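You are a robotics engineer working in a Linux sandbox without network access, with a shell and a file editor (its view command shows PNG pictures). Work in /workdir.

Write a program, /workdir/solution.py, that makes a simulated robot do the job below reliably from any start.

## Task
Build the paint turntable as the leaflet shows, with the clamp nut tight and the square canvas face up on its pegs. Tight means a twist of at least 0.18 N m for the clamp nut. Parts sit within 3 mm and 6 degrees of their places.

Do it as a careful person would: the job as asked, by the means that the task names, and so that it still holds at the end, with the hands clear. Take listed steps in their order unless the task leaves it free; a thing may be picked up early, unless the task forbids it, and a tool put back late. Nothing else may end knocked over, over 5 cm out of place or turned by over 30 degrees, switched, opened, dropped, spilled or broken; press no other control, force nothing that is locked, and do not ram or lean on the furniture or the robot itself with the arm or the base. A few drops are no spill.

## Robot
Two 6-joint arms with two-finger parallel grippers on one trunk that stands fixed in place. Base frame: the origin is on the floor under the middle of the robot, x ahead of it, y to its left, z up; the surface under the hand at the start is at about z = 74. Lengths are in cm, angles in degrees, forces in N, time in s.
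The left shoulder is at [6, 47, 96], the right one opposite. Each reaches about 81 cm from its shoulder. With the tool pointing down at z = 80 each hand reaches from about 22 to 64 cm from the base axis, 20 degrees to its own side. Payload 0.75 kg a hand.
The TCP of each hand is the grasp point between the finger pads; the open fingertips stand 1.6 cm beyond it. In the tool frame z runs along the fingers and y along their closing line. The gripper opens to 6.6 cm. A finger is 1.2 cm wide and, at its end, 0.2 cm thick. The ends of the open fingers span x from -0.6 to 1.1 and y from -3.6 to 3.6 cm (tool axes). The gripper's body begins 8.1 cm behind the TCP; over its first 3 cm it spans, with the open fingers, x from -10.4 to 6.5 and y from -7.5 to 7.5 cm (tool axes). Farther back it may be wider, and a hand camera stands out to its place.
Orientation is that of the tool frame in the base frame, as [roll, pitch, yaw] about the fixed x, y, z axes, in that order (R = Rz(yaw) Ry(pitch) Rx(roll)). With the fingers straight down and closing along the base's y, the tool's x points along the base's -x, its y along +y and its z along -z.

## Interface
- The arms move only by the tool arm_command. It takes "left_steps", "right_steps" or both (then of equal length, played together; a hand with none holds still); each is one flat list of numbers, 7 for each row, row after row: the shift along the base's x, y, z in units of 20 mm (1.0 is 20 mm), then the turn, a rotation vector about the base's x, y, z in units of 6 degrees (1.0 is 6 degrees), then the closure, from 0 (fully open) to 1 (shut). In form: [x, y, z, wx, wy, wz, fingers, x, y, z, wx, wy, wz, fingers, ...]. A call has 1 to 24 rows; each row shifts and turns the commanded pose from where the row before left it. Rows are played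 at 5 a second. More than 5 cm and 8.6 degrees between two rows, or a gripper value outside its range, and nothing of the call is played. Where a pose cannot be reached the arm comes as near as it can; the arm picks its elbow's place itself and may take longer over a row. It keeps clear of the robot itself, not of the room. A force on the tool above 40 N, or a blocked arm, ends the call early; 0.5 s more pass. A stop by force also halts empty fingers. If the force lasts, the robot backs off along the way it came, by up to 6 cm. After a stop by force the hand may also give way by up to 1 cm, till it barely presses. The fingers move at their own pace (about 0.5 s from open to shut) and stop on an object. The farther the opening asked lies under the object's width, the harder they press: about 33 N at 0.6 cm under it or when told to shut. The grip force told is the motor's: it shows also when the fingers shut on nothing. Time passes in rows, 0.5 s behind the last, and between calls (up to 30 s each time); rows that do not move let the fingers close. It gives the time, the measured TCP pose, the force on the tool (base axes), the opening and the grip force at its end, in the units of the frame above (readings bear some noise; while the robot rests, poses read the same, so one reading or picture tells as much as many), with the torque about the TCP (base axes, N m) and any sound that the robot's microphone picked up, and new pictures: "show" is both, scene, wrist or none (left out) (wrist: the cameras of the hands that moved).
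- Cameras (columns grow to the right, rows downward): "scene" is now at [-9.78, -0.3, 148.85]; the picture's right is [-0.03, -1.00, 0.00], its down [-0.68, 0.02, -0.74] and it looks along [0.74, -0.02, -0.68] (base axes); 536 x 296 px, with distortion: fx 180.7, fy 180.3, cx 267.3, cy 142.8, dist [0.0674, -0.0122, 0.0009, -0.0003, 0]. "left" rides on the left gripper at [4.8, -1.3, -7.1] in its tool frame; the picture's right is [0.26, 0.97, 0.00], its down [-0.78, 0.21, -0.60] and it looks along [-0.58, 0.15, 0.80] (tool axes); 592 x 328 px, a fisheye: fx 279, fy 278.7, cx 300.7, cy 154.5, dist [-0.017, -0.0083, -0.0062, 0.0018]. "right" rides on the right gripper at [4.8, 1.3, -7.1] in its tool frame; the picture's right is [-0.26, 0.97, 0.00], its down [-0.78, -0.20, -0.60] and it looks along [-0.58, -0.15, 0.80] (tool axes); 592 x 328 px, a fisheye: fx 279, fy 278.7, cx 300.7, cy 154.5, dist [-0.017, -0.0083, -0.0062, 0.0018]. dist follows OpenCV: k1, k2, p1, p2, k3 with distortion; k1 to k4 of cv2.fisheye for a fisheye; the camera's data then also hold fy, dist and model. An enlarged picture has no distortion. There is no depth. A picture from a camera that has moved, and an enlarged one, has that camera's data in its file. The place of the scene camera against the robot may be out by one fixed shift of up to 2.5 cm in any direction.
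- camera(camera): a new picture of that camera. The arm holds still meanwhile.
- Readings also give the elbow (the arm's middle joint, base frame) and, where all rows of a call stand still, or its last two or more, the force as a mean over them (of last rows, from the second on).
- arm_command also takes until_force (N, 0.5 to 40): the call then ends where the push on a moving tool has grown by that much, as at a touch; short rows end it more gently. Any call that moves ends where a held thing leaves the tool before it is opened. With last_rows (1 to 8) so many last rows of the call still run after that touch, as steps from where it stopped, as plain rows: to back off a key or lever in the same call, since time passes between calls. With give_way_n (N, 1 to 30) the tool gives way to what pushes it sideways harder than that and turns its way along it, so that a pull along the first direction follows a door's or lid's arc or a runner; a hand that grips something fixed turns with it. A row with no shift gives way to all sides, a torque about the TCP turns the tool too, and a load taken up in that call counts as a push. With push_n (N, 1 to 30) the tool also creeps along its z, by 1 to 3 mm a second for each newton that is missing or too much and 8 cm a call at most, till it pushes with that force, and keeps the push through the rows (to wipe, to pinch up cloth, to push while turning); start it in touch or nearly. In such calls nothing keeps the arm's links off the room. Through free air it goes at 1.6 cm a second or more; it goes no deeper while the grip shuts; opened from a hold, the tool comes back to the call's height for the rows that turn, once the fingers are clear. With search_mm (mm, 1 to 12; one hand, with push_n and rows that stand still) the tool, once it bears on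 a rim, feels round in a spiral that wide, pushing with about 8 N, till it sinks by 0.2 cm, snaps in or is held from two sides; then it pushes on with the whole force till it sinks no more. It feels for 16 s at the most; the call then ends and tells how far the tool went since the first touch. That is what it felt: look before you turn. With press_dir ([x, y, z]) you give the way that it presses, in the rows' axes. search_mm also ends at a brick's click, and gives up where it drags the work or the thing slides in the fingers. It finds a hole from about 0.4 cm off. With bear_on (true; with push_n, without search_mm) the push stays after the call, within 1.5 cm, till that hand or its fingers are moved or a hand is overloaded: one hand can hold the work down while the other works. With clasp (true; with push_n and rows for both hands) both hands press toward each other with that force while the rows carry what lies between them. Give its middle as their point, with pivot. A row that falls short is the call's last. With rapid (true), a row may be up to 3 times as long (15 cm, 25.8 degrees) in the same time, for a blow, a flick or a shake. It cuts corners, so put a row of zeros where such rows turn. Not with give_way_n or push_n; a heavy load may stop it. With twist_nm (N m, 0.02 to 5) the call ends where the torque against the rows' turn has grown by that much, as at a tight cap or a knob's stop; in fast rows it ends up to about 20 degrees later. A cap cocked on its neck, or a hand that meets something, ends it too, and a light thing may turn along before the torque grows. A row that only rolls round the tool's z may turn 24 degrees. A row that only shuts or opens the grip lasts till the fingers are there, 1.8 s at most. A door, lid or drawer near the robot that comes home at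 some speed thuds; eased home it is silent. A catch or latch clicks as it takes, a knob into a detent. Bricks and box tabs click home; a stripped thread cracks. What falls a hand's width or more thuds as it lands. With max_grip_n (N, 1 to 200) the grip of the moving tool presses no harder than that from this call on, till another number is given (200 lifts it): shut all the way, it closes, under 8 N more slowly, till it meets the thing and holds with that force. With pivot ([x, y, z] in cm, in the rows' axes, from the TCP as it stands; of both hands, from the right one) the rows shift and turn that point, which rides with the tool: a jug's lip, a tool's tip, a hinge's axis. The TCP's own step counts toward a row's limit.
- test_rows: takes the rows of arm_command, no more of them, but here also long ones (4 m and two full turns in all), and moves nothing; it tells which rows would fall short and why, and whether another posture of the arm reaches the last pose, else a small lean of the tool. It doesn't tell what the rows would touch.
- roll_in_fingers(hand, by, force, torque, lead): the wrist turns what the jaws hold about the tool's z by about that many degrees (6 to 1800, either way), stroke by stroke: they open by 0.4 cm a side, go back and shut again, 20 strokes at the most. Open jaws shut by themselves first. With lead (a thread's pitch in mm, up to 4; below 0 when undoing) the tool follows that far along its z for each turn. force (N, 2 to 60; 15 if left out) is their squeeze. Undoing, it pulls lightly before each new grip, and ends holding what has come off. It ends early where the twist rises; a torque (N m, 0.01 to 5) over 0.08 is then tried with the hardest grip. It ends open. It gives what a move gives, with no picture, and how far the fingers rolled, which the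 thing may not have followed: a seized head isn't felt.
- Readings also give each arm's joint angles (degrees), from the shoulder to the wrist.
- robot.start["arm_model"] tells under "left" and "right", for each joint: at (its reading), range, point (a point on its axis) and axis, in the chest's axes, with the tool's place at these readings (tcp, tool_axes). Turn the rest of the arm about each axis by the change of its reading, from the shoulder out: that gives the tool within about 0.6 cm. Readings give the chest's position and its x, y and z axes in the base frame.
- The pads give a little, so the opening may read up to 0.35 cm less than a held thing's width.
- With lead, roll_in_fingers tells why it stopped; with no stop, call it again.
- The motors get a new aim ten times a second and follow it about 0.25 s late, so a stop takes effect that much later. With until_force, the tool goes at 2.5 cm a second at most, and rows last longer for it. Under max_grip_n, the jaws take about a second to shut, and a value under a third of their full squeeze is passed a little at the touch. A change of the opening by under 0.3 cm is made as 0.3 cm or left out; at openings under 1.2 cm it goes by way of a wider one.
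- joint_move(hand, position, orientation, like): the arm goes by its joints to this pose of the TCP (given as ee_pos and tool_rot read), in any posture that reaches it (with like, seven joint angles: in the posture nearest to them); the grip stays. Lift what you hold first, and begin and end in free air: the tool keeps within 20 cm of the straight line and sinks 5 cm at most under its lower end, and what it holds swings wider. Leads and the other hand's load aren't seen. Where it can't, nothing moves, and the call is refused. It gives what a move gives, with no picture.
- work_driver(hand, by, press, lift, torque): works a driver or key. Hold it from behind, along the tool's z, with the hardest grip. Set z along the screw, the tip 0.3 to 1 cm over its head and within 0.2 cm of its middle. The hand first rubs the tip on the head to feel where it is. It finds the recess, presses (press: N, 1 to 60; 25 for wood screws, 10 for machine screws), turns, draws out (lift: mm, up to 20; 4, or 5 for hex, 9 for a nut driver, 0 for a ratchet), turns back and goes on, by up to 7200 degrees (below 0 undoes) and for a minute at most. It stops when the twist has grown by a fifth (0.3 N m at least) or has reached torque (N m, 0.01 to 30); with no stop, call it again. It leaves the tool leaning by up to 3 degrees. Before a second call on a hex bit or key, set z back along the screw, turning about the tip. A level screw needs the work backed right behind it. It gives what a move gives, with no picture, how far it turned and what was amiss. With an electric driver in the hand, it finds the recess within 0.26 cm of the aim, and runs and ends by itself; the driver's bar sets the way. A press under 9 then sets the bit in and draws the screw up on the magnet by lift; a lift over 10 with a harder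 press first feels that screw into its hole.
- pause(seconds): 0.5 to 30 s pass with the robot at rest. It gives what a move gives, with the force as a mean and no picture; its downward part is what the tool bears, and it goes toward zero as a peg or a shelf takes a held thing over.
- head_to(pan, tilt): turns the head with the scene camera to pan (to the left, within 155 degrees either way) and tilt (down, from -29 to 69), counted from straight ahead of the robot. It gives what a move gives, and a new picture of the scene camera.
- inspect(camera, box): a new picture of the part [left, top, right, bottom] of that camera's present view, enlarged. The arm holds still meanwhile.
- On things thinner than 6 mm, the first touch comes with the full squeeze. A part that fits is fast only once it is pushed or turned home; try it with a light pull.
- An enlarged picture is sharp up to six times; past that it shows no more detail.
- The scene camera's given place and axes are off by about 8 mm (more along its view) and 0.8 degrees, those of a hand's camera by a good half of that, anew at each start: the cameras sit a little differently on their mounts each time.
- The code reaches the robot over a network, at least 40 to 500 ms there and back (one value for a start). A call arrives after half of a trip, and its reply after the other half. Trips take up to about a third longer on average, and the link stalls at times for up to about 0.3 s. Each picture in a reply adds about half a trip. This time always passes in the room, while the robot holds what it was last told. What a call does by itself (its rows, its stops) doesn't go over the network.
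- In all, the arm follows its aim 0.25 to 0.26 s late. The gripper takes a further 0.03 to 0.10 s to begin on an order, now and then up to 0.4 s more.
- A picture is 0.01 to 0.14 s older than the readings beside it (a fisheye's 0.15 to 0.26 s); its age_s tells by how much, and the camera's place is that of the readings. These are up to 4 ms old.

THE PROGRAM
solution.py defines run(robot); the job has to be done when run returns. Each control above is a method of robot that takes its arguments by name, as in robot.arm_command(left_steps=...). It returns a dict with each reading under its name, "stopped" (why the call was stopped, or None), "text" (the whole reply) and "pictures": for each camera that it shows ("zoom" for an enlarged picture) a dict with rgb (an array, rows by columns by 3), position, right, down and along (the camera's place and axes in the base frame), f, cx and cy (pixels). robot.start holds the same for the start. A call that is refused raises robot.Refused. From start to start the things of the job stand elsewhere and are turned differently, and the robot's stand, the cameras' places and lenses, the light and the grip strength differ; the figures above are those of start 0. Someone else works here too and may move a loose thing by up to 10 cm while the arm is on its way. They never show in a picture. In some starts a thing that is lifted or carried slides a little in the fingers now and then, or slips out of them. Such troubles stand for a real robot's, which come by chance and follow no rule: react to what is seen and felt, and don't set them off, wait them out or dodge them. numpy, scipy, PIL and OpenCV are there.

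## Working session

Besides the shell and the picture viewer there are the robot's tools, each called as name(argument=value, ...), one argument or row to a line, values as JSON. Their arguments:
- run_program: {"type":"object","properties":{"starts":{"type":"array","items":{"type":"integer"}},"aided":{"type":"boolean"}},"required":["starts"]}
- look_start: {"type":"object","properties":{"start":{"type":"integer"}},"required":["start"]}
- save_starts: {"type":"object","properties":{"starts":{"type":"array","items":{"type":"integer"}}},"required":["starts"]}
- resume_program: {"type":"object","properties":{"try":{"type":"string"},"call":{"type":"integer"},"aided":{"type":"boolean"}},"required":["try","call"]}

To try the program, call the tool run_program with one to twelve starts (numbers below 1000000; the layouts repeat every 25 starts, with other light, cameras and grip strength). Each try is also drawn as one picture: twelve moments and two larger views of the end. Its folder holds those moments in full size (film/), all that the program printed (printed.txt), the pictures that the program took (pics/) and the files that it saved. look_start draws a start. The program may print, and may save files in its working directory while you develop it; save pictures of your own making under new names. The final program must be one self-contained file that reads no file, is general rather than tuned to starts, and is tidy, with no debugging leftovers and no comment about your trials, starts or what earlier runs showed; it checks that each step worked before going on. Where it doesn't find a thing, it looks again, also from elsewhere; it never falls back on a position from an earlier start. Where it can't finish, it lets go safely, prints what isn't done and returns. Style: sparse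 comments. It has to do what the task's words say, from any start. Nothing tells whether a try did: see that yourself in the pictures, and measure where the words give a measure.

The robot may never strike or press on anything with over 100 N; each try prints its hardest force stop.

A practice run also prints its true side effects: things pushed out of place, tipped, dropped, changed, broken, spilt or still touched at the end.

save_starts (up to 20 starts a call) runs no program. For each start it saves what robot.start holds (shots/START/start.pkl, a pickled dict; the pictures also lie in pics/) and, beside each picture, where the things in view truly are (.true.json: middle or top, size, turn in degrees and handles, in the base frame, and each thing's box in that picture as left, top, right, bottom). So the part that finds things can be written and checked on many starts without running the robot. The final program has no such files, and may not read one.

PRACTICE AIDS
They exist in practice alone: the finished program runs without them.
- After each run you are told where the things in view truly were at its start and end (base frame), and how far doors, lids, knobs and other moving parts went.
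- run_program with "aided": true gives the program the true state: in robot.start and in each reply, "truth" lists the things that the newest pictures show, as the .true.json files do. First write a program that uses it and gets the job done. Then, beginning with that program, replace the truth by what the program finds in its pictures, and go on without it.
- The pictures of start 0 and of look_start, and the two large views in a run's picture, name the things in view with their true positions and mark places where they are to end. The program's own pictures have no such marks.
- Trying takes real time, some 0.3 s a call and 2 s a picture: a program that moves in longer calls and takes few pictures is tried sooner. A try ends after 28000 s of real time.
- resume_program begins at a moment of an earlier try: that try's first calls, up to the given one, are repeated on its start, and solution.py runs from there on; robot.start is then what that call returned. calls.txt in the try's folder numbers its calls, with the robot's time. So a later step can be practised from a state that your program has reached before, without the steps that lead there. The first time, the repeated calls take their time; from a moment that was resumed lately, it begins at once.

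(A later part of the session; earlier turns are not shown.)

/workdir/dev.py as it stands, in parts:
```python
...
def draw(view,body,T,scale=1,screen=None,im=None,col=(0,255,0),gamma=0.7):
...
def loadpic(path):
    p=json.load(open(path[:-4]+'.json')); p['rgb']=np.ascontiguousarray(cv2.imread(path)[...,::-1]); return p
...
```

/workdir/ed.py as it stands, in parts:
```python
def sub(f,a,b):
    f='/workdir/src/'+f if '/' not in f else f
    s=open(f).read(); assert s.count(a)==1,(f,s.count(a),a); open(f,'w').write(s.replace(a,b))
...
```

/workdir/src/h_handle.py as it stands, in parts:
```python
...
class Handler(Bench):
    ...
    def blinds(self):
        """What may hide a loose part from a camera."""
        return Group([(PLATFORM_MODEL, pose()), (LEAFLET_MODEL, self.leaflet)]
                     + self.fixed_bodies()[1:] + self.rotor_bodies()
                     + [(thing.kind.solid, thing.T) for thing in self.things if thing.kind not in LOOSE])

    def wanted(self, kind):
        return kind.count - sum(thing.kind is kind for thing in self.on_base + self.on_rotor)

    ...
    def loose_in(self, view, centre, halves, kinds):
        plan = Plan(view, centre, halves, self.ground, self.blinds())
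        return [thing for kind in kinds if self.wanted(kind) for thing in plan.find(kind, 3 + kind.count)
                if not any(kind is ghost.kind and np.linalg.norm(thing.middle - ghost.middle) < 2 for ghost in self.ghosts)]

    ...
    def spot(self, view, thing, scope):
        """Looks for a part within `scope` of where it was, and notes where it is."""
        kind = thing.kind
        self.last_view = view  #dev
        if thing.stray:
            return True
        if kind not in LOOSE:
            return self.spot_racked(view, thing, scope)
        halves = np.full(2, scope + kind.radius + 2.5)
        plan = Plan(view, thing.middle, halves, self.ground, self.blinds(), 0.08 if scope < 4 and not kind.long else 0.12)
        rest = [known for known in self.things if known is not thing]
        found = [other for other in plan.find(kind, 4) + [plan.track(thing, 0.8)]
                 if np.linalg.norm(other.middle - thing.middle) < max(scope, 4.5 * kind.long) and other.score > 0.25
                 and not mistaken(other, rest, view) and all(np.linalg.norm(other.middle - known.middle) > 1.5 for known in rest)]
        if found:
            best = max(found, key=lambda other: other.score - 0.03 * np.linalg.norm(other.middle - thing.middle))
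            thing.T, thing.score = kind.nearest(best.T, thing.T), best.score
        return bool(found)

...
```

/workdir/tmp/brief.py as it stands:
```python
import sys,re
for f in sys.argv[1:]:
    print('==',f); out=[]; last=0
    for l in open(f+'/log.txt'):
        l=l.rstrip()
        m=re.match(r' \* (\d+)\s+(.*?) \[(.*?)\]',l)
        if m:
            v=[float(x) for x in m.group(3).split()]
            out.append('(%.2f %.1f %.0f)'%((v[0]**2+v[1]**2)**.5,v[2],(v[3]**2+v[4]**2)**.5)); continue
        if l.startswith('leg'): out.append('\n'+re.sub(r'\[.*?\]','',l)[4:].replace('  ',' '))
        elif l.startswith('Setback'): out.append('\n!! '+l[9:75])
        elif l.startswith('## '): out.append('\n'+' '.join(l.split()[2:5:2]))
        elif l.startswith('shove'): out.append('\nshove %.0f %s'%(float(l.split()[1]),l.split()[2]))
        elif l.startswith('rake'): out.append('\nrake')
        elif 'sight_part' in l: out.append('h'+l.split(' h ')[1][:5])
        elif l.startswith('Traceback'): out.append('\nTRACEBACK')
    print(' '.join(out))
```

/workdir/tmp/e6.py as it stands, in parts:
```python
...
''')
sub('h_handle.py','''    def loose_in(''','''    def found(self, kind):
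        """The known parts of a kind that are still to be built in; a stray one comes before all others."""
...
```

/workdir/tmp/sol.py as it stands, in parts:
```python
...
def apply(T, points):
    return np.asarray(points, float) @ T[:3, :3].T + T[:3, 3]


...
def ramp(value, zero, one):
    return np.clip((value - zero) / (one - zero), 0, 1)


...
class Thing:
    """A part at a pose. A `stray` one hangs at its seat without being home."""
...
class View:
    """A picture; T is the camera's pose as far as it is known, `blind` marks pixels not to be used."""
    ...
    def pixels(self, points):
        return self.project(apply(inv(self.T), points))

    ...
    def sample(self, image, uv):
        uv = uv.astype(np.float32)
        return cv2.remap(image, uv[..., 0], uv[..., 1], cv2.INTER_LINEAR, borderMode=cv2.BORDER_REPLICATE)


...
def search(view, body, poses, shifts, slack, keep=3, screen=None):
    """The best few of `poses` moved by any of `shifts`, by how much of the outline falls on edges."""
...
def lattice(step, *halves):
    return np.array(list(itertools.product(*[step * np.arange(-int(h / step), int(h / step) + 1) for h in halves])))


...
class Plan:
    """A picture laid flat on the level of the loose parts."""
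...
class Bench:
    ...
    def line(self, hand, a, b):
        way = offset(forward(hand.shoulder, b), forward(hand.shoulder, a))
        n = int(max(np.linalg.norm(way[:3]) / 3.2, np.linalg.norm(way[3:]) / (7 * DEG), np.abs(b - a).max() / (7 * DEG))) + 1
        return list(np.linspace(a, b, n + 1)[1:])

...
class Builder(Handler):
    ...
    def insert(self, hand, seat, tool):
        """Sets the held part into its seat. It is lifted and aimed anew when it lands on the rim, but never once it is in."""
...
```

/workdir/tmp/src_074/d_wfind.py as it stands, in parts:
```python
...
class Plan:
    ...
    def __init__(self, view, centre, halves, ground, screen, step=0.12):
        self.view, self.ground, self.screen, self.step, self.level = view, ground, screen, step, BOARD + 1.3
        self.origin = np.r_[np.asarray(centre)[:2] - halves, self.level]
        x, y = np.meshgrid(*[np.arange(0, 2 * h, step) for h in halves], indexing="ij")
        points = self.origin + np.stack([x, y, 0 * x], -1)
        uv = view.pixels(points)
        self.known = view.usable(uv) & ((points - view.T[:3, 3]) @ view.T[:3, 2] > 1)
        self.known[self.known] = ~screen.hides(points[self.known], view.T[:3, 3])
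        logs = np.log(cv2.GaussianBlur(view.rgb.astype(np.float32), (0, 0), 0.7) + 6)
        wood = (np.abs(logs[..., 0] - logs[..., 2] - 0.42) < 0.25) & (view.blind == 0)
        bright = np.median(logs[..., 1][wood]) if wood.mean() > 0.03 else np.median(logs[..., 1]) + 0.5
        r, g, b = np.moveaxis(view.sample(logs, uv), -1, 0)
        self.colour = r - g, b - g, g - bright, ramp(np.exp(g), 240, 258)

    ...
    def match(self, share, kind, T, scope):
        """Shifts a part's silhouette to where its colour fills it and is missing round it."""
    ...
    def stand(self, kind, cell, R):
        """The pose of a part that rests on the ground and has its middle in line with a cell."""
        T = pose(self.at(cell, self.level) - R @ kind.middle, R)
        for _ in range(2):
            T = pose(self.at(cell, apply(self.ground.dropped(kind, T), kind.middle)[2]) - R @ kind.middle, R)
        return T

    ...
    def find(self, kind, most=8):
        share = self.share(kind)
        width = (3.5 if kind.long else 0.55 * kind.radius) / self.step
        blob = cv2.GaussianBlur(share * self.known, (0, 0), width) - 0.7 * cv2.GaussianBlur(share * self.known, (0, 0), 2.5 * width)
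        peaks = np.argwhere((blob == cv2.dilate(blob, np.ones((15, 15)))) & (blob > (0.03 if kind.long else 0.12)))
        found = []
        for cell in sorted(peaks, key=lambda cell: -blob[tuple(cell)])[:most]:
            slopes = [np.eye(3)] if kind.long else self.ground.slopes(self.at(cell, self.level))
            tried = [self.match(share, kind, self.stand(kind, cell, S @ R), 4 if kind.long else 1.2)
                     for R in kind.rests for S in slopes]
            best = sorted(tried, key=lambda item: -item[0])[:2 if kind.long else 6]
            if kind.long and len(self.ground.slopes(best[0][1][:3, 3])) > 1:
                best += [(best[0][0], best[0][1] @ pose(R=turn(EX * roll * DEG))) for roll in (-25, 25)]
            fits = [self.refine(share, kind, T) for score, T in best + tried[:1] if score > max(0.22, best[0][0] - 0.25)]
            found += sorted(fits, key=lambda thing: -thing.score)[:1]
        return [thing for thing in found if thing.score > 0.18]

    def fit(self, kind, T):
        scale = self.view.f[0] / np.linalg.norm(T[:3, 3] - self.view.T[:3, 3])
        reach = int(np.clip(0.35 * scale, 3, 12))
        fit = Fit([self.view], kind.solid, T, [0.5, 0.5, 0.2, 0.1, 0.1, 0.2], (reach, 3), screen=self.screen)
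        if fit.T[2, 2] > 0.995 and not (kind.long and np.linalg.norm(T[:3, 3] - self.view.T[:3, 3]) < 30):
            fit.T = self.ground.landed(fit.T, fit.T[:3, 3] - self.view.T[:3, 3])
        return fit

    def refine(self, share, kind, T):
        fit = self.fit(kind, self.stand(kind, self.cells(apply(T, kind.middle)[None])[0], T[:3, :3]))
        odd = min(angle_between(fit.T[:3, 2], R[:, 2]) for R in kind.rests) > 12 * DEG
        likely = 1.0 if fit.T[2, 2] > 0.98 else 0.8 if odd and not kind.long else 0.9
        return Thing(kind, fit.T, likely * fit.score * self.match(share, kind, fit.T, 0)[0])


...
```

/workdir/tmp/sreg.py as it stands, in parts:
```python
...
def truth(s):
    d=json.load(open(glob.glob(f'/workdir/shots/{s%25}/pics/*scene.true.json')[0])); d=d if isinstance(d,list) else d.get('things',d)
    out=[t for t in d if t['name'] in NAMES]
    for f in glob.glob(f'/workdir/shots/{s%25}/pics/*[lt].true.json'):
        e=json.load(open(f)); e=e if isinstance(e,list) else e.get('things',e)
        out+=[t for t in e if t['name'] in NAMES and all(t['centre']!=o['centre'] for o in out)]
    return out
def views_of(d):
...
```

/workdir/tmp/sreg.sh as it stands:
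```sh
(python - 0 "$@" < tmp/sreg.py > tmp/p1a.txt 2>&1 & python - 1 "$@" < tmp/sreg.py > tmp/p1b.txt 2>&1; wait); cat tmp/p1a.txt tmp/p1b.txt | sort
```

```bash
cd /workdir && cat > tmp/e.py <<'EOF'
from ed import *
sub('d_wfind.py','''            fits = [self.refine(share, kind, T) for score, T in best + tried[:1] if score > max(0.22, best[0][0] - 0.25)]
''','''            starts = [T for score, T in best + tried[:1] if score > max(0.22, best[0][0] - 0.25)]
            if starts and kind.colour == "metal":
                poses = [self.stand(kind, cell, S @ R) for R in kind.rests for S in slopes]
                starts += search(self.view, kind.solid, poses, lattice(0.2, 1.8, 1.8, 0), int(self.view.f[0] / 400) + 2, 6, self.screen)
            fits = [self.refine(share, kind, T) for T in starts]
''')
sub('d_wfind.py','''        return Thing(kind, fit.T, likely * fit.score * self.match(share, kind, fit.T, 0)[0])
''','''        filling = self.match(share, kind, fit.T, 0)[0]
        if kind is HUB: DBG.append((apply(fit.T, kind.middle), fit.T[:3, 2], fit.score, filling))  #dev
        return Thing(kind, fit.T, likely * fit.score * filling)
DBG=[]  #dev
''')
EOF
python - < tmp/e.py; cat > tmp/h2.py <<'EOF'
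import sys; sys.path.insert(0,'/workdir/tmp')
from sreg import *
import dev
ims=[]
for d in sorted(glob.glob('runs/074*'))+['runs/070_start6']:
    s=int(d.split('start')[1]); b,fs=views_of(d); b.things=[t for t in b.things if t.kind not in LOOSE]; del dev.DBG[:]
    tru=[t for t in truth(s) if 'hub' in t['name']][0]; best=None
    for (x,y),f in zip(itertools.product((-10,12),(12,42)),fs):
        v=View(loadpic(f)); v.T=b.head@v.T
        for th in b.loose_in(v,apply(b.ground.board,[x,y,0]),np.array([14,19]),[HUB]):
            if best is None or th.score>best[0].score: best=th,v
    near=[x for x in dev.DBG if np.linalg.norm(x[0]-tru['centre'])<3]; far=[x for x in dev.DBG if np.linalg.norm(x[0]-tru['centre'])>=3]
    print(s,tru['centre'],tru['tilt'])
    for x in sorted(near,key=lambda x:-x[2])[:3]: print('   ',x[0],x[1],'%.2f %.2f'%x[2:])
    for x in sorted(far,key=lambda x:-x[2]*max(x[3],0)**0.5)[:2]: print('   far',x[0],x[1],'%.2f %.2f'%x[2:])
    if best:
        th,v=best; im=draw(v,HUB.solid,th.T,3); u=(v.pixels(th.middle)*3).astype(int); im=cv2.copyMakeBorder(im,150,150,150,150,0)
        ims.append(im[u[1]:u[1]+300,u[0]:u[0]+300])
cv2.imwrite('tmp/m.jpg',np.hstack(ims))
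EOF
python - < tmp/h2.py
```

```text
28 [23.9, 36.0, 77.5] 0
    [23.75 36.25 77.61] [0. 0. 1.] 0.73 0.83
    [23.75 36.25 77.62] [0.   0.01 1.  ] 0.73 0.83
    [23.75 36.25 77.62] [0.   0.01 1.  ] 0.73 0.83
   far [39.95 55.03 75.75] [-0.01 -0.8  -0.6 ] 0.22 0.31
   far [40.67 55.   75.77] [-0.01 -0.8  -0.6 ] 0.19 0.36
29 [38.6, 33.3, 77.5] 0
    [38.88 33.21 77.5 ] [-0.  0.  1.] 0.82 0.63
    [38.7  33.1  77.13] [-0.79 -0.52  0.33] 0.63 0.62
    [38.71 33.1  77.12] [-0.79 -0.52  0.33] 0.62 0.62
   far [41.94 55.47 76.42] [ 0.53 -0.75  0.4 ] 0.19 0.30
   far [68.47 56.62 76.94] [0.01 0.81 0.59] 0.21 0.25
32 [50.0, 43.7, 76.5] 65
   far [68.2  55.06 75.69] [ 0.   -0.79 -0.62] 0.35 0.39
   far [45.3  55.02 75.7 ] [ 0.   -0.79 -0.62] 0.35 0.36
36 [66.8, 31.2, 76.4] 66
   far [66.81 17.64 76.62] [ 0.01 -0.02  1.  ] 0.36 0.39
   far [66.81 17.64 76.62] [ 0.01 -0.02  1.  ] 0.36 0.39
41 [42.5, 21.7, 77.5] 0
    [43.26 21.48 77.53] [ 0. -0.  1.] 0.83 0.35
    [43.27 21.48 77.51] [0. 0. 1.] 0.83 0.35
    [43.27 21.48 77.51] [0. 0. 1.] 0.83 0.35
   far [65.79 -4.01 75.78] [-0.77  0.07 -0.63] 0.41 0.42
   far [64.96  2.47 76.58] [-0.81 -0.15 -0.57] 0.40 0.42
44 [67.6, 19.3, 77.5] 0
    [67.73 19.6  77.54] [-0. -0.  1.] 0.78 0.69
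    [67.99 19.65 77.46] [0.08 0.01 1.  ] 0.52 0.70
    [67.99 19.65 77.46] [0.08 0.01 1.  ] 0.52 0.70
   far [71.33 -8.92 75.75] [-0.76  0.2  -0.62] 0.38 0.40
   far [50.25 55.15 75.79] [ 0.  -0.8 -0.6] 0.36 0.34
6 [42.7, 43.2, 76.5] 65
    [42.03 43.61 76.47] [-0.13  0.9   0.42] 0.82 0.43
    [42.05 43.61 76.46] [-0.13  0.9   0.43] 0.81 0.43
    [42.64 43.76 76.48] [-0.15  0.88  0.45] 0.58 0.39
   far [62.55  6.54 76.71] [-0.79 -0.16 -0.6 ] 0.44 0.35
   far [65.33 -9.49 75.74] [-0.77  0.15 -0.62] 0.42 0.35
```

View /workdir/tmp/m.jpg

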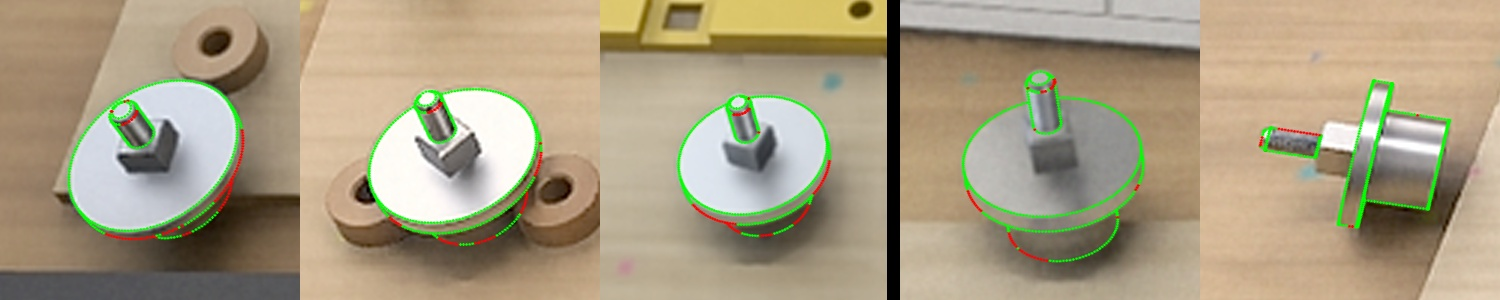

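```bash
cd /workdir && cat > tmp/e.py <<'EOF'
from ed import *
sub('d_wfind.py','''        if kind is HUB: DBG.append((apply(fit.T, kind.middle), fit.T[:3, 2], fit.score, filling))  #dev
        return Thing(kind, fit.T, likely * fit.score * filling)
DBG=[]  #dev
''','''        if kind is HUB:  # it mirrors the wood, so its outline counts for more than its colour
            filling = ramp(fit.score, 0.2, 0.75) * np.sqrt(max(filling, 0))
        return Thing(kind, fit.T, likely * fit.score * filling)
''')
sub('d_wfind.py','''if starts and kind.colour == "metal":''','''if starts and kind is HUB:''')
sub('h_handle.py','plan.find(kind, 3 + kind.count)','plan.find(kind, 9 + kind.count)')
sub('h_handle.py','plan.find(kind, 4) +','plan.find(kind, 4 if scope < 4 else 9) +')
EOF
python - < tmp/e.py; bash tmp/sreg.sh '07*'
```

```text
070_start10 10 hub 0.70 tilt 1/0; blue arm 0.43 tilt 1/0 | false hub 0.00 18s
070_start13 10 hub 0.69 tilt 0/0; yellow arm 0.37 tilt 24/24 | false hub 0.00 14s
070_start17 10 hub 0.67 tilt 0/0 | false hub 0.00 20s
070_start18 10 hub 0.66 tilt 0/0; blue arm 0.40 tilt 1/0; washer 0.31 tilt 31/41 | false hub 0.00 16s
070_start2 10 hub 0.64 tilt 0/0 | false hub 0.00 18s
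070_start6 10 hub 0.49 tilt 65/65 | false hub 0.00 16s
072_start12 10 hub 0.65 tilt 0/0 | false hub 0.00 24s
072_start13 10 hub 0.68 tilt 0/0; yellow arm 0.36 tilt 23/24 | false hub 0.00 18s
072_start15 10 hub 0.68 tilt 1/0; yellow arm 0.43 tilt 19/19 | false hub 0.00 17s
072_start17 10 hub 0.68 tilt 0/0 | false hub 0.00 20s
072_start3 10 MISS le hub[23.9, 36.0, 77.5]; MISS le arm[54.5, 32.8, 75.5]; washer 0.63 tilt 11/25; MISS as peg[42.7, 34.5, 77.0]; MISS as peg[36.4, 29.8, 77.0]; MISS as peg[39.7, 43.4, 75.1]; MISS mp nut[54.8, 18.9, 75.5] | false hub 0.00 5s
072_start5 10 hub 0.70 tilt 0/0 | false hub 0.00 15s
074_start28 10 hub 0.63 tilt 0/0; washer 0.62 tilt 7/25 | false hub 0.00 13s
074_start29 10 hub 0.65 tilt 0/0; peg 0.41 tilt 1/0; peg 0.41 tilt 0/0 | false hub 0.00 16s
074_start32 10 hub 0.47 tilt 65/65 | false hub 0.00 17s
074_start36 10 MISS le hub[66.8, 31.2, 76.4] | false hub 0.00 19s
074_start41 10 hub 0.64 tilt 0/0 | false hub 0.00 20s
074_start44 10 hub 0.65 tilt 0/0 | false hub 0.00 20s
```

```bash
cd /workdir && cat > tmp/h3.py <<'EOF'
import sys; sys.path.insert(0,'/workdir/tmp')
from sreg import *
ims=[]
for d in ['runs/074_start36','runs/070_start10','runs/072_start15','runs/070_start2','runs/074_start28']:
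    b,fs=views_of(d); v=b.wide; v=copy.copy(v); v.T=b.head@v.T
    x,y=np.meshgrid(np.arange(100,0,-0.25),np.arange(80,-80,-0.25),indexing='ij')
    P=np.stack([x,y+b.ground.board[1,3],0*x+74],-1); im=v.sample(v.rgb,v.pixels(P))[...,::-1].copy()
    for yy in (60,-60): cv2.line(im,(int((80-yy)*4),0),(int((80-yy)*4),60),(0,0,255),1)
    cv2.line(im,(0,int((100-18)*4)),(100,int((100-18)*4)),(0,0,255),1)
    ims.append(im); print(b.ground.board[:2,3])
cv2.imwrite('tmp/m.jpg',np.vstack([np.hstack(ims[:3]),np.hstack(ims[3:]+[ims[0]*0])]))
EOF
python - < tmp/h3.py
```

```text
[45.88 -4.05]
[ 46.03 -14.04]
[46.01 -8.31]
[56.56 -3.52]
[40.28 -3.9 ]
```

View /workdir/tmp/m.jpg

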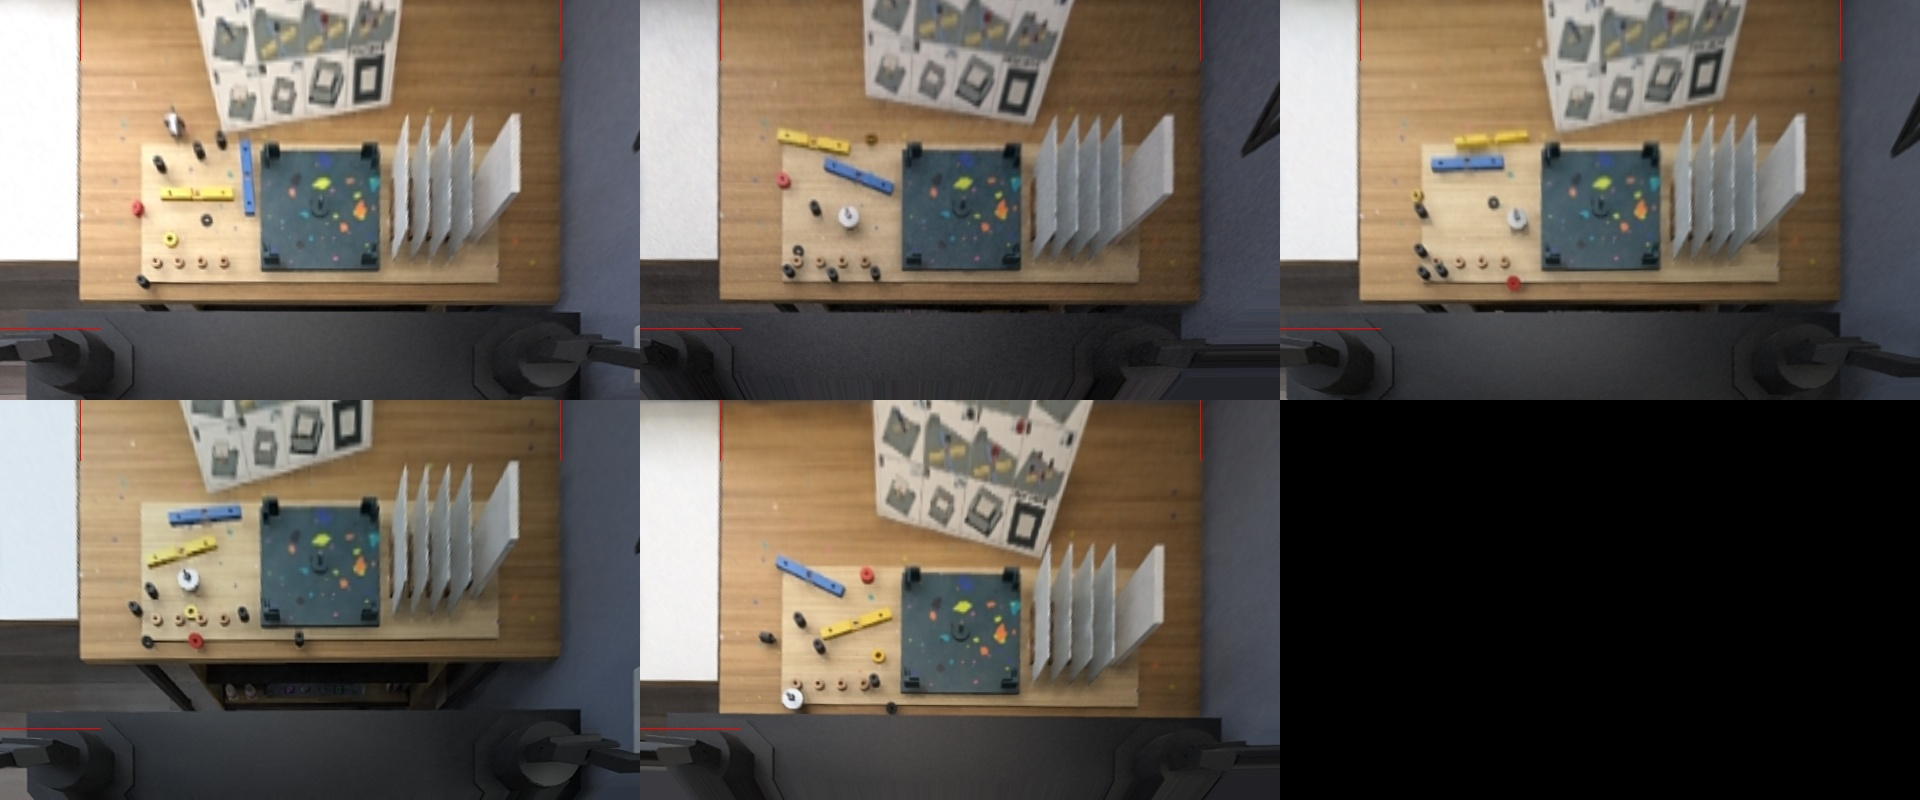

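```bash
cd /workdir && cat > tmp/e.py <<'EOF'
from ed import *
sub('d_wfind.py','''        self.known[self.known] = ~screen''','''        self.known &= (np.abs(apply(inv(ground.board), points)[..., :2] - [20, 0]) < [42, 58.5]).all(-1)
        self.known[self.known] = ~screen''')
sub('h_handle.py','plan.find(kind, 9 + kind.count)','plan.find(kind, 6 + kind.count)')
EOF
python - < tmp/e.py; bash tmp/sreg.sh '074*' '070*'
```

```text
070_start10 10 hub 0.70 tilt 1/0; blue arm 0.43 tilt 1/0 | false hub 0.00 12s
070_start13 10 hub 0.69 tilt 0/0; yellow arm 0.37 tilt 24/24 | false hub 0.00 8s
070_start17 10 hub 0.67 tilt 0/0 | false hub 0.00 13s
070_start18 10 hub 0.66 tilt 0/0; blue arm 0.40 tilt 1/0; washer 0.31 tilt 31/41 | false hub 0.00 11s
070_start2 10 hub 0.64 tilt 0/0 | false hub 0.00 14s
070_start6 10 hub 0.49 tilt 65/65 | false hub 0.00 10s
074_start28 10 hub 0.63 tilt 0/0; washer 0.62 tilt 7/25 | false hub 0.00 8s
074_start29 10 hub 0.65 tilt 0/0; peg 0.41 tilt 1/0; peg 0.41 tilt 0/0 | false hub 0.00 10s
074_start32 10 hub 0.47 tilt 65/65 | false hub 0.00 9s
074_start36 10 MISS le hub[66.8, 31.2, 76.4] | false hub 0.00 10s
074_start41 10 hub 0.64 tilt 0/0 | false hub 0.00 12s
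074_start44 10 hub 0.65 tilt 0/0 | false hub 0.00 15s
```

```bash
cd /workdir && for s in 29 41 44; do echo "=== $s"; python tmp/brief.py runs/074_start$s | cut -c1-330; done
```

```text
=== 29
== runs/074_start29

s0 54 
thrust bearing left lean 34 True 0.0  (0.30 4.7 1) (0.06 3.2 0) (0.02 2.5 3) h2.40  h2.41  h-0.04 
s1 131 
hub left lean 42 True 0.0  
hub left lean 38 True 0.0  (0.45 3.8 0) (0.18 2.2 1) (0.06 0.5 1) h0.00  
s2 178 
yellow arm left lean 26 True 0.0  (0.64 4.5 1) (0.07 1.4 1) (0.04 -0.0 0) h0.02  
s3 220 
blue arm left lean 26 True 90.0  
shove 90 left 
blue arm left lean 26 True 0.0  (0.47 3.8 3) (0.04 1.5 0) (0.12 0.6 0) (0.06 0.9 2) (0.06 0.6 1) (0.05 0.9 1) (0.10 0.7 1) (0.04 1.0 1) (0.13 0.7 1) (0.01 0.9 1) (0.02 0.0 1) h0.01  
s4 314 
washer left lean 34 True 0.0  (0.10 3.7 1) (0.10 2.0 0) (0.02 1.2 0) h0.02  
s5 350 
clamp nut left lean 34 True 0.0  (0.17 3.2 0) (0.07 1.4 0) (0.06 0.7 0) h0.75  h0.75  h0.53  h0.31  h0.16  h0.06  h0.06  
s6 493 
peg left lean 26 True 0.0  (0.47 3.1 1) (0.04 1.6 1) (0.04 0.5 1) h-0.03 
peg left lean 34 True 0.0  (0.15 3.0 0) (0.04 1.8 1) (0.03 0.3 2) h-0.03 
peg left lean 26 True -90.0  
shove -90 right 
peg left lean 26 True 0.0  (0.58 2.8 0) (0.06 1.4 1) (0.04 0.4 3) h-0.00 
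peg left lean 26 True -90.0  
shove -90 right 
peg left lean 26 True 0.0  (0.16 3.1 1) (0.08 1.5 1) (0.03 0.3 2) h-0.03 
shove -19 right 
shove -4 right 
s7 668 
canvas right lean 81 True 0.0  (0.17 3.9 0) (0.06 1.6 0) (0.04 0.2 0) 
s8 709 
wall right lean 34 True 0.0  (1.11 2.6 1) (0.06 0.8 0) (0.09 0.0 1) 
s9 740 
wall right lean 0 True 0.0  
!! the right arm was stopped: stopped in row 4 (right hand): the held 
wall right lean 0 True 0.0  (0.10 5.7 1) (0.09 3.2 0) (0.04 1.4 1) 
s10 793 
wall right lean 29 True 0.0  
!! the right arm was stopped: stopped in row 5 (right hand): the held 
wall right lean 29 True 0.0  (0.13 3.2 1) (0.28 0.8 1) (0.66 0.2 1) (0.09 0.7 0) (0.07 -0.0 0) 
s11 876 
wall right lean 0 True 0.0  (0.13 5.8 1) (0.04 3.3 0) (0.05 1.7 0) 
!! the wall does not stand in its slots 
s12 923 
s13 925 
s14 929
=== 41
== runs/074_start41

s0 54 
thrust bearing left lean 34 True 0.0  (0.07 4.4 1) (0.06 3.4 1) (0.01 2.6 1) h2.58  h2.48  h-0.07 
s1 121 
hub left lean 34 True 0.0  (0.12 3.3 0) (0.11 2.3 1) (0.03 0.4 1) h0.03  
s2 161 
yellow arm left lean 26 True 0.0  (0.23 4.7 1) (0.11 1.5 1) (0.04 0.0 1) h-0.03 
s3 196 
blue arm left lean 26 True -45.0  
shove -45 left 
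blue arm left lean 27 True 0.0  (0.45 3.6 1) (0.12 1.6 1) (0.11 0.6 1) (0.07 1.0 1) (0.00 0.1 1) h-0.00 
s4 251 
washer left lean 34 True 0.0  (0.11 3.4 0) (0.21 2.1 1) (0.23 1.6 1) (0.08 2.2 1) (0.06 1.5 2) h0.01  
s5 303 
clamp nut left lean 34 True 0.0  (0.23 3.0 1) (0.08 1.6 0) (0.08 0.8 0) h0.73  h0.75  h0.53  h0.32  h0.17  h0.07  h0.04  
s6 445 
peg left lean 17 True 0.0  (0.16 3.0 2) (0.01 1.3 1) (0.02 0.2 1) h-0.01 
peg left lean 18 True 0.0  (0.04 2.7 1) (0.08 1.6 1) (0.03 0.4 0) h-0.05 
peg left lean 18 True -90.0  
shove -90 right 
peg left lean 18 True 0.0  (0.05 2.9 1) (0.05 1.5 1) (0.05 0.4 1) h0.01  
peg left lean 46 True -90.0  
shove -90 right 
peg left lean 46 True 0.0  (0.11 3.0 0) (0.01 1.4 1) (0.01 0.1 1) h0.02  
shove -36 right 
s7 591 
canvas right lean 81 True 0.0  (0.19 3.4 1) (0.06 1.4 0) (0.06 0.0 0) 
s8 636 
wall right lean 25 True 0.0  (0.12 2.9 1) (0.08 0.8 0) (0.12 -0.1 0) 
s9 665 
wall right lean 0 True 0.0  (0.26 5.5 1) (0.09 3.2 0) (0.04 1.6 1) 
s10 701 
wall right lean 25 True 0.0  (0.51 2.8 1) (0.00 0.6 0) (0.07 -0.1 0) 
s11 730 
wall right lean 0 True 0.0  (0.73 5.5 4) (0.06 3.1 0) (0.05 1.6 0) 
!! the wall does not stand in its slots 
wall right lean 0 True 0.0  (0.13 5.5 1) (0.07 3.1 0) (0.09 1.8 1) 
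!! the wall does not stand in its slots 
wall right lean 0 True 0.0  (0.10 5.5 1) (0.06 3.1 1) (0.12 1.4 1) 
!! the wall does not stand in its slots 
wall right lean 0 True 0.0  (0.18 5.4 1) (0.03 3.3 0) (0.03 1.7 1) 
s12 889 
s13 891 
s14 897
=== 44
== runs/074_start44

s0 54 
thrust bearing left lean 34 True 0.0  (0.22 4.2 2) (0.04 3.4 0) (0.03 2.6 1) h2.56  h2.58  h-0.08 
s1 120 
hub left lean 42 True 0.0  (0.10 3.4 0) (0.05 2.2 1) (0.04 0.5 1) h0.09  
s2 156 
yellow arm left lean 26 True 0.0  (0.22 4.6 1) (0.05 1.5 3) (0.07 0.2 1) h-0.01 
s3 190 
blue arm left lean 26 True 90.0  
shove 90 left 
blue arm left lean 26 True 0.0  (0.17 3.9 3) (0.11 1.1 1) (0.11 0.6 1) (0.07 0.8 1) (0.09 0.1 1) h0.02  
s4 239 
washer left lean 34 True 0.0  (0.21 3.5 1) (0.14 1.9 1) (0.05 1.1 2) h0.01  
s5 269 
clamp nut left lean 42 True 0.0  (0.21 2.9 3) (0.01 1.7 0) (0.02 0.8 0) h0.77  h0.77  h0.52  h0.31  h0.14  h0.06  h0.02  
s6 413 
peg left lean 18 True 0.0  (0.34 3.2 0) (0.13 1.5 0) (0.04 0.4 2) h-0.03 
peg left lean 26 True 45.0  
shove 45 right 
peg left lean 26 True 0.0  (0.27 3.1 0) (0.07 1.6 0) (0.02 0.4 0) h-0.03 
peg left lean 26 True 90.0  
shove 90 right 
peg left lean 26 True 0.0  (0.45 3.0 1) (0.06 1.6 1) (0.05 0.4 0) h-0.01 
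peg left lean 50 True 90.0  
shove 90 right 
peg left lean 50 True 0.0  (0.39 2.9 0) (0.10 1.8 1) (0.06 0.4 3) h-0.01 
shove -39 right 
shove -4 right 
s7 585 
canvas right lean 81 True 0.0  
!! the right arm was stopped: stopped in row 6 (right hand): the held 
canvas right lean 81 True 0.0  
!! the right arm was stopped: stopped in row 6 (right hand): the held 
canvas right lean 81 True 0.0  (0.22 3.5 1) (0.07 1.4 0) (0.09 0.2 0) 
!! no clear way for the right hand 
s8 664 
wall right lean 34 True 0.0  (0.59 3.0 0) (0.03 0.6 0) (0.08 0.4 0) 
s9 707 
wall right lean 0 True 0.0  (0.78 5.5 3) (0.07 3.4 0) (0.04 1.7 0) 
s10 750 
wall right lean 34 True 0.0  (0.45 2.7 1) (0.13 0.8 0) (0.09 -0.1 0) 
s11 783 
wall right lean 0 True 0.0  (0.17 5.7 1) (0.09 3.2 0) (0.13 1.6 0) 
!! the wall does not stand in its slots 
wall right lean 0 True 0.0  (0.15 5.5 0) (0.09 3.3 0) (0.13 1.8 1) 
!! the wall does not stand in its slots 
s12 865 
s13 867 
s14 871
```

```bash
cd /workdir && for s in 29 41 44; do echo "=== $s"; sed -n '/checkpoint s11/,/checkpoint s12/p' runs/074_start$s/log.txt | grep -v "witness\|left sees\|spot\|^leg" | cut -c1-200; done; grep -n "hub\|hub" tmp/h1.py >/dev/null; cat > tmp/h4.py <<'EOF'
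import sys; sys.path.insert(0,'/workdir/tmp')
from sreg import *
b,fs=views_of('runs/074_start36'); print(fs)
v=View(loadpic(fs[3])); v.T=b.head@v.T
plan=Plan(v,apply(b.ground.board,[12,42,0]),np.array([14,19]),b.ground,b.blinds())
print([(t.middle,t.score) for t in plan.find(HUB,7)], b.wanted(HUB))
EOF
python - < tmp/h4.py
```

```text
=== 29
## checkpoint s11 call 876 clock 1487.2
   pick 885 True gap 0.2 score 0.93 crooked False [ 0.21 -0.    0.06  0.04  1.2   0.25] 18.8s
 * 889  wall [ 0.09 -0.1   5.75  0.84 -0.07  0.27] 0.81 gap 0.2 [37.7  -4.24 87.35] [([37.8, -4.2, 87.3], 90.0, 1)]
 * 895  wall [-0.02  0.03  3.31  0.13  0.12  0.05] 0.85 gap 0.2 [37.61 -4.04 84.91] [([37.8, -4.0, 84.8], 90.0, 0)]
 * 904  wall [ 0.01 -0.05  1.69 -0.21  0.2  -0.17] 0.80 gap 0.2 [37.64 -4.08 83.29] [([37.8, -4.1, 83.3], 90.0, 0)]
   sight_built 917 wall [-0.1   0.01  0.23  0.65  1.19  0.75] score 0.80[37.62 -4.1  81.83][([37.9, -4.1, 81.6], 90.0, 2)] 0.1s
Setback: the wall does not stand in its slots
   sight_built 923 wall [ 0.01 -0.07  0.07 -0.21  1.31 -0.03] score 0.91[37.74 -4.1  81.67][([37.9, -4.1, 81.6], 90.0, 2)] 0.1s
## checkpoint s12 call 923 clock 1554.6
=== 41
## checkpoint s11 call 730 clock 1316.3
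   pick 739 True gap 0.26 score 0.87 crooked False [ 0.63  0.18  0.19 -0.89  3.63  0.53] 22.5s
 * 743  wall [ 0.11  0.72  5.45  3.41 -0.8   0.31] 0.82 gap 0.26 [33.38 -3.74 87.04] [([33.0, -3.7, 87.0], 90.0, 4)]
 * 746  wall [-0.04 -0.04  3.08 -0.21  0.3  -0.29] 0.85 gap 0.26 [33.32 -4.16 84.68] [([33.0, -4.1, 84.6], 90.0, 0)]
 * 757  wall [ 0.01  0.05  1.61 -0.13  0.24 -0.07] 0.84 gap 0.26 [33.37 -4.08 83.21] [([33.0, -4.0, 83.1], 90.0, 0)]
   sight_built 766 wall [-0.15  0.1   0.31  0.82  1.19  0.67] score 0.74[33.31 -4.11 81.91][([33.1, -4.0, 81.6], 90.0, 2)] 0.2s
Setback: the wall does not stand in its slots
   sight_built 772 wall [-0.12  0.09  0.27  0.74  1.21  0.6 ] score 0.75[33.34 -4.11 81.87][([33.1, -4.0, 81.6], 90.0, 2)] 0.1s
   pick 781 True gap 0.22 score 0.88 crooked False [-0.08 -0.    0.13  0.04 -0.43  0.06] 21.3s
 * 784  wall [ 0.06 -0.12  5.46 -1.06 -0.04 -0.06] 0.81 gap 0.22 [33.41 -4.16 87.06] [([33.0, -4.1, 87.0], 90.0, 1)]
 * 788  wall [ 0.03  0.06  3.14 -0.03 -0.2  -0.08] 0.85 gap 0.22 [33.35 -4.08 84.74] [([33.0, -4.0, 84.7], 90.0, 0)]
 * 798  wall [-0.   -0.09  1.77 -0.76  0.53 -0.08] 0.86 gap 0.22 [33.39 -4.15 83.37] [([33.0, -4.1, 83.3], 90.0, 1)]
   sight_built 807 wall [-0.11  0.11  0.29  0.51  0.59  0.44] score 0.76[33.28 -4.07 81.89][([33.0, -4.0, 81.6], 90.0, 1)] 0.2s
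Setback: the wall does not stand in its slots
   sight_built 813 wall [-0.12  0.11  0.29  0.51  0.6   0.44] score 0.76[33.28 -4.07 81.89][([33.0, -4.0, 81.6], 90.0, 1)] 0.2s
   pick 822 True gap 0.22 score 0.88 crooked False [-0.17 -0.    0.05 -0.01 -0.99  0.06] 19.1s
 * 825  wall [ 0.1   0.    5.46 -0.7  -0.23  0.25] 0.70 gap 0.22 [33.43 -4.07 87.06] [([33.1, -4.0, 86.9], 90.0, 1)]
 * 828  wall [-0.01 -0.06  3.07 -0.9   0.23 -0.38] 0.88 gap 0.22 [33.35 -4.11 84.67] [([33.0, -4.0, 84.6], 90.0, 1)]
 * 836  wall [ 0.03 -0.12  1.42 -0.74 -0.04 -0.31] 0.71 gap 0.22 [33.37 -4.18 83.02] [([33.0, -4.1, 83.0], 90.0, 0)]
   sight_built 844 wall [-0.09 -0.03  0.22  0.67  1.2   0.55] score 0.75[33.36 -4.23 81.82][([33.1, -4.2, 81.6], 90.0, 2)] 0.1s
Setback: the wall does not stand in its slots
   sight_built 850 wall [-0.13 -0.02  0.28  0.8   1.18  0.64] score 0.75[33.33 -4.23 81.88][([33.1, -4.2, 81.6], 90.0, 2)] 0.1s
   pick 860 True gap 0.22 score 0.90 crooked False [-0.12 -0.05  0.09  0.28 -0.71  0.03] 19.4s
 * 863  wall [ 0.06 -0.17  5.41 -1.41  0.16  0.07] 0.81 gap 0.22 [33.43 -4.17 87.  ] [([33.1, -4.1, 86.9], 90.0, 1)]
 * 867  wall [ 0.    0.03  3.34 -0.1   0.11 -0.31] 0.85 gap 0.22 [33.36 -4.1  84.94] [([33.0, -4.0, 84.9], 90.0, 0)]
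 * 880  wall [-0.02 -0.02  1.73 -0.61  0.48 -0.13] 0.86 gap 0.22 [33.37 -4.09 83.33] [([33.0, -4.0, 83.3], 90.0, 1)]
   sight_built 889 wall [ 0.04  0.1  -0.19  0.65 -0.76  0.59] score 0.73[33.31 -4.09 81.41][([32.9, -4.0, 81.6], 90.0, 2)] 0.2s
## checkpoint s12 call 889 clock 1534.2
=== 44
## checkpoint s11 call 783 clock 1636.4
   pick 793 True gap 0.26 score 0.85 crooked False [ 0.15  0.08  0.13 -0.46  0.82 -0.08] 24.3s
 * 797  wall [-0.09  0.15  5.66  0.69 -0.43  0.4 ] 0.81 gap 0.26 [37.96 -3.84 87.26] [([37.9, -3.9, 87.2], 90.0, 1)]
 * 800  wall [ 0.03 -0.09  3.23 -0.24  0.07  0.1 ] 0.85 gap 0.26 [38.13 -3.98 84.83] [([38.0, -4.1, 84.7], 90.0, 0)]
 * 808  wall [-0.03 -0.13  1.56  0.04 -0.02  0.08] 0.85 gap 0.26 [38.06 -4.04 83.16] [([38.0, -4.1, 83.1], 90.0, 0)]
   sight_built 816 wall [-0.12  0.09  0.24  1.05  1.29  0.85] score 0.71[38.1  -3.9  81.84][([38.1, -4.0, 81.6], 90.0, 2)] 0.1s
Setback: the wall does not stand in its slots
   sight_built 822 wall [-0.12  0.07  0.23  0.95  1.23  0.81] score 0.71[38.11 -3.9  81.83][([38.1, -4.0, 81.6], 90.0, 2)] 0.1s
   pick 834 True gap 0.23 score 0.83 crooked False [ 0.18  0.05  0.23 -0.14  1.01  0.07] 27.6s
 * 837  wall [ 0.13  0.08  5.47  0.46 -0.16  0.2 ] 0.80 gap 0.23 [38.21 -3.88 87.06] [([38.1, -4.0, 86.9], 90.0, 0)]
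 * 840  wall [ 0.04 -0.08  3.27 -0.12 -0.15  0.26] 0.84 gap 0.23 [38.12 -3.98 84.87] [([38.0, -4.1, 84.8], 90.0, 0)]
 * 850  wall [-0.05 -0.12  1.8  -0.84  0.29  0.  ] 0.88 gap 0.23 [38.06 -3.94 83.4 ] [([38.0, -4.1, 83.3], 90.0, 1)]
   sight_built 859 wall [-0.12  0.1   0.26  1.09  1.22  0.84] score 0.72[38.08 -3.88 81.86][([38.1, -4.0, 81.6], 90.0, 2)] 0.1s
Setback: the wall does not stand in its slots
   sight_built 865 wall [-0.14  0.04  0.24  0.34  1.3   0.3 ] score 0.89[38.1  -3.87 81.84][([38.1, -4.0, 81.6], 90.0, 2)] 0.2s
## checkpoint s12 call 865 clock 1775.2
['runs/074_start36/pics/066_zoom.png', 'runs/074_start36/pics/067_zoom.png', 'runs/074_start36/pics/068_zoom.png', 'runs/074_start36/pics/069_zoom.png']
[] 1
```

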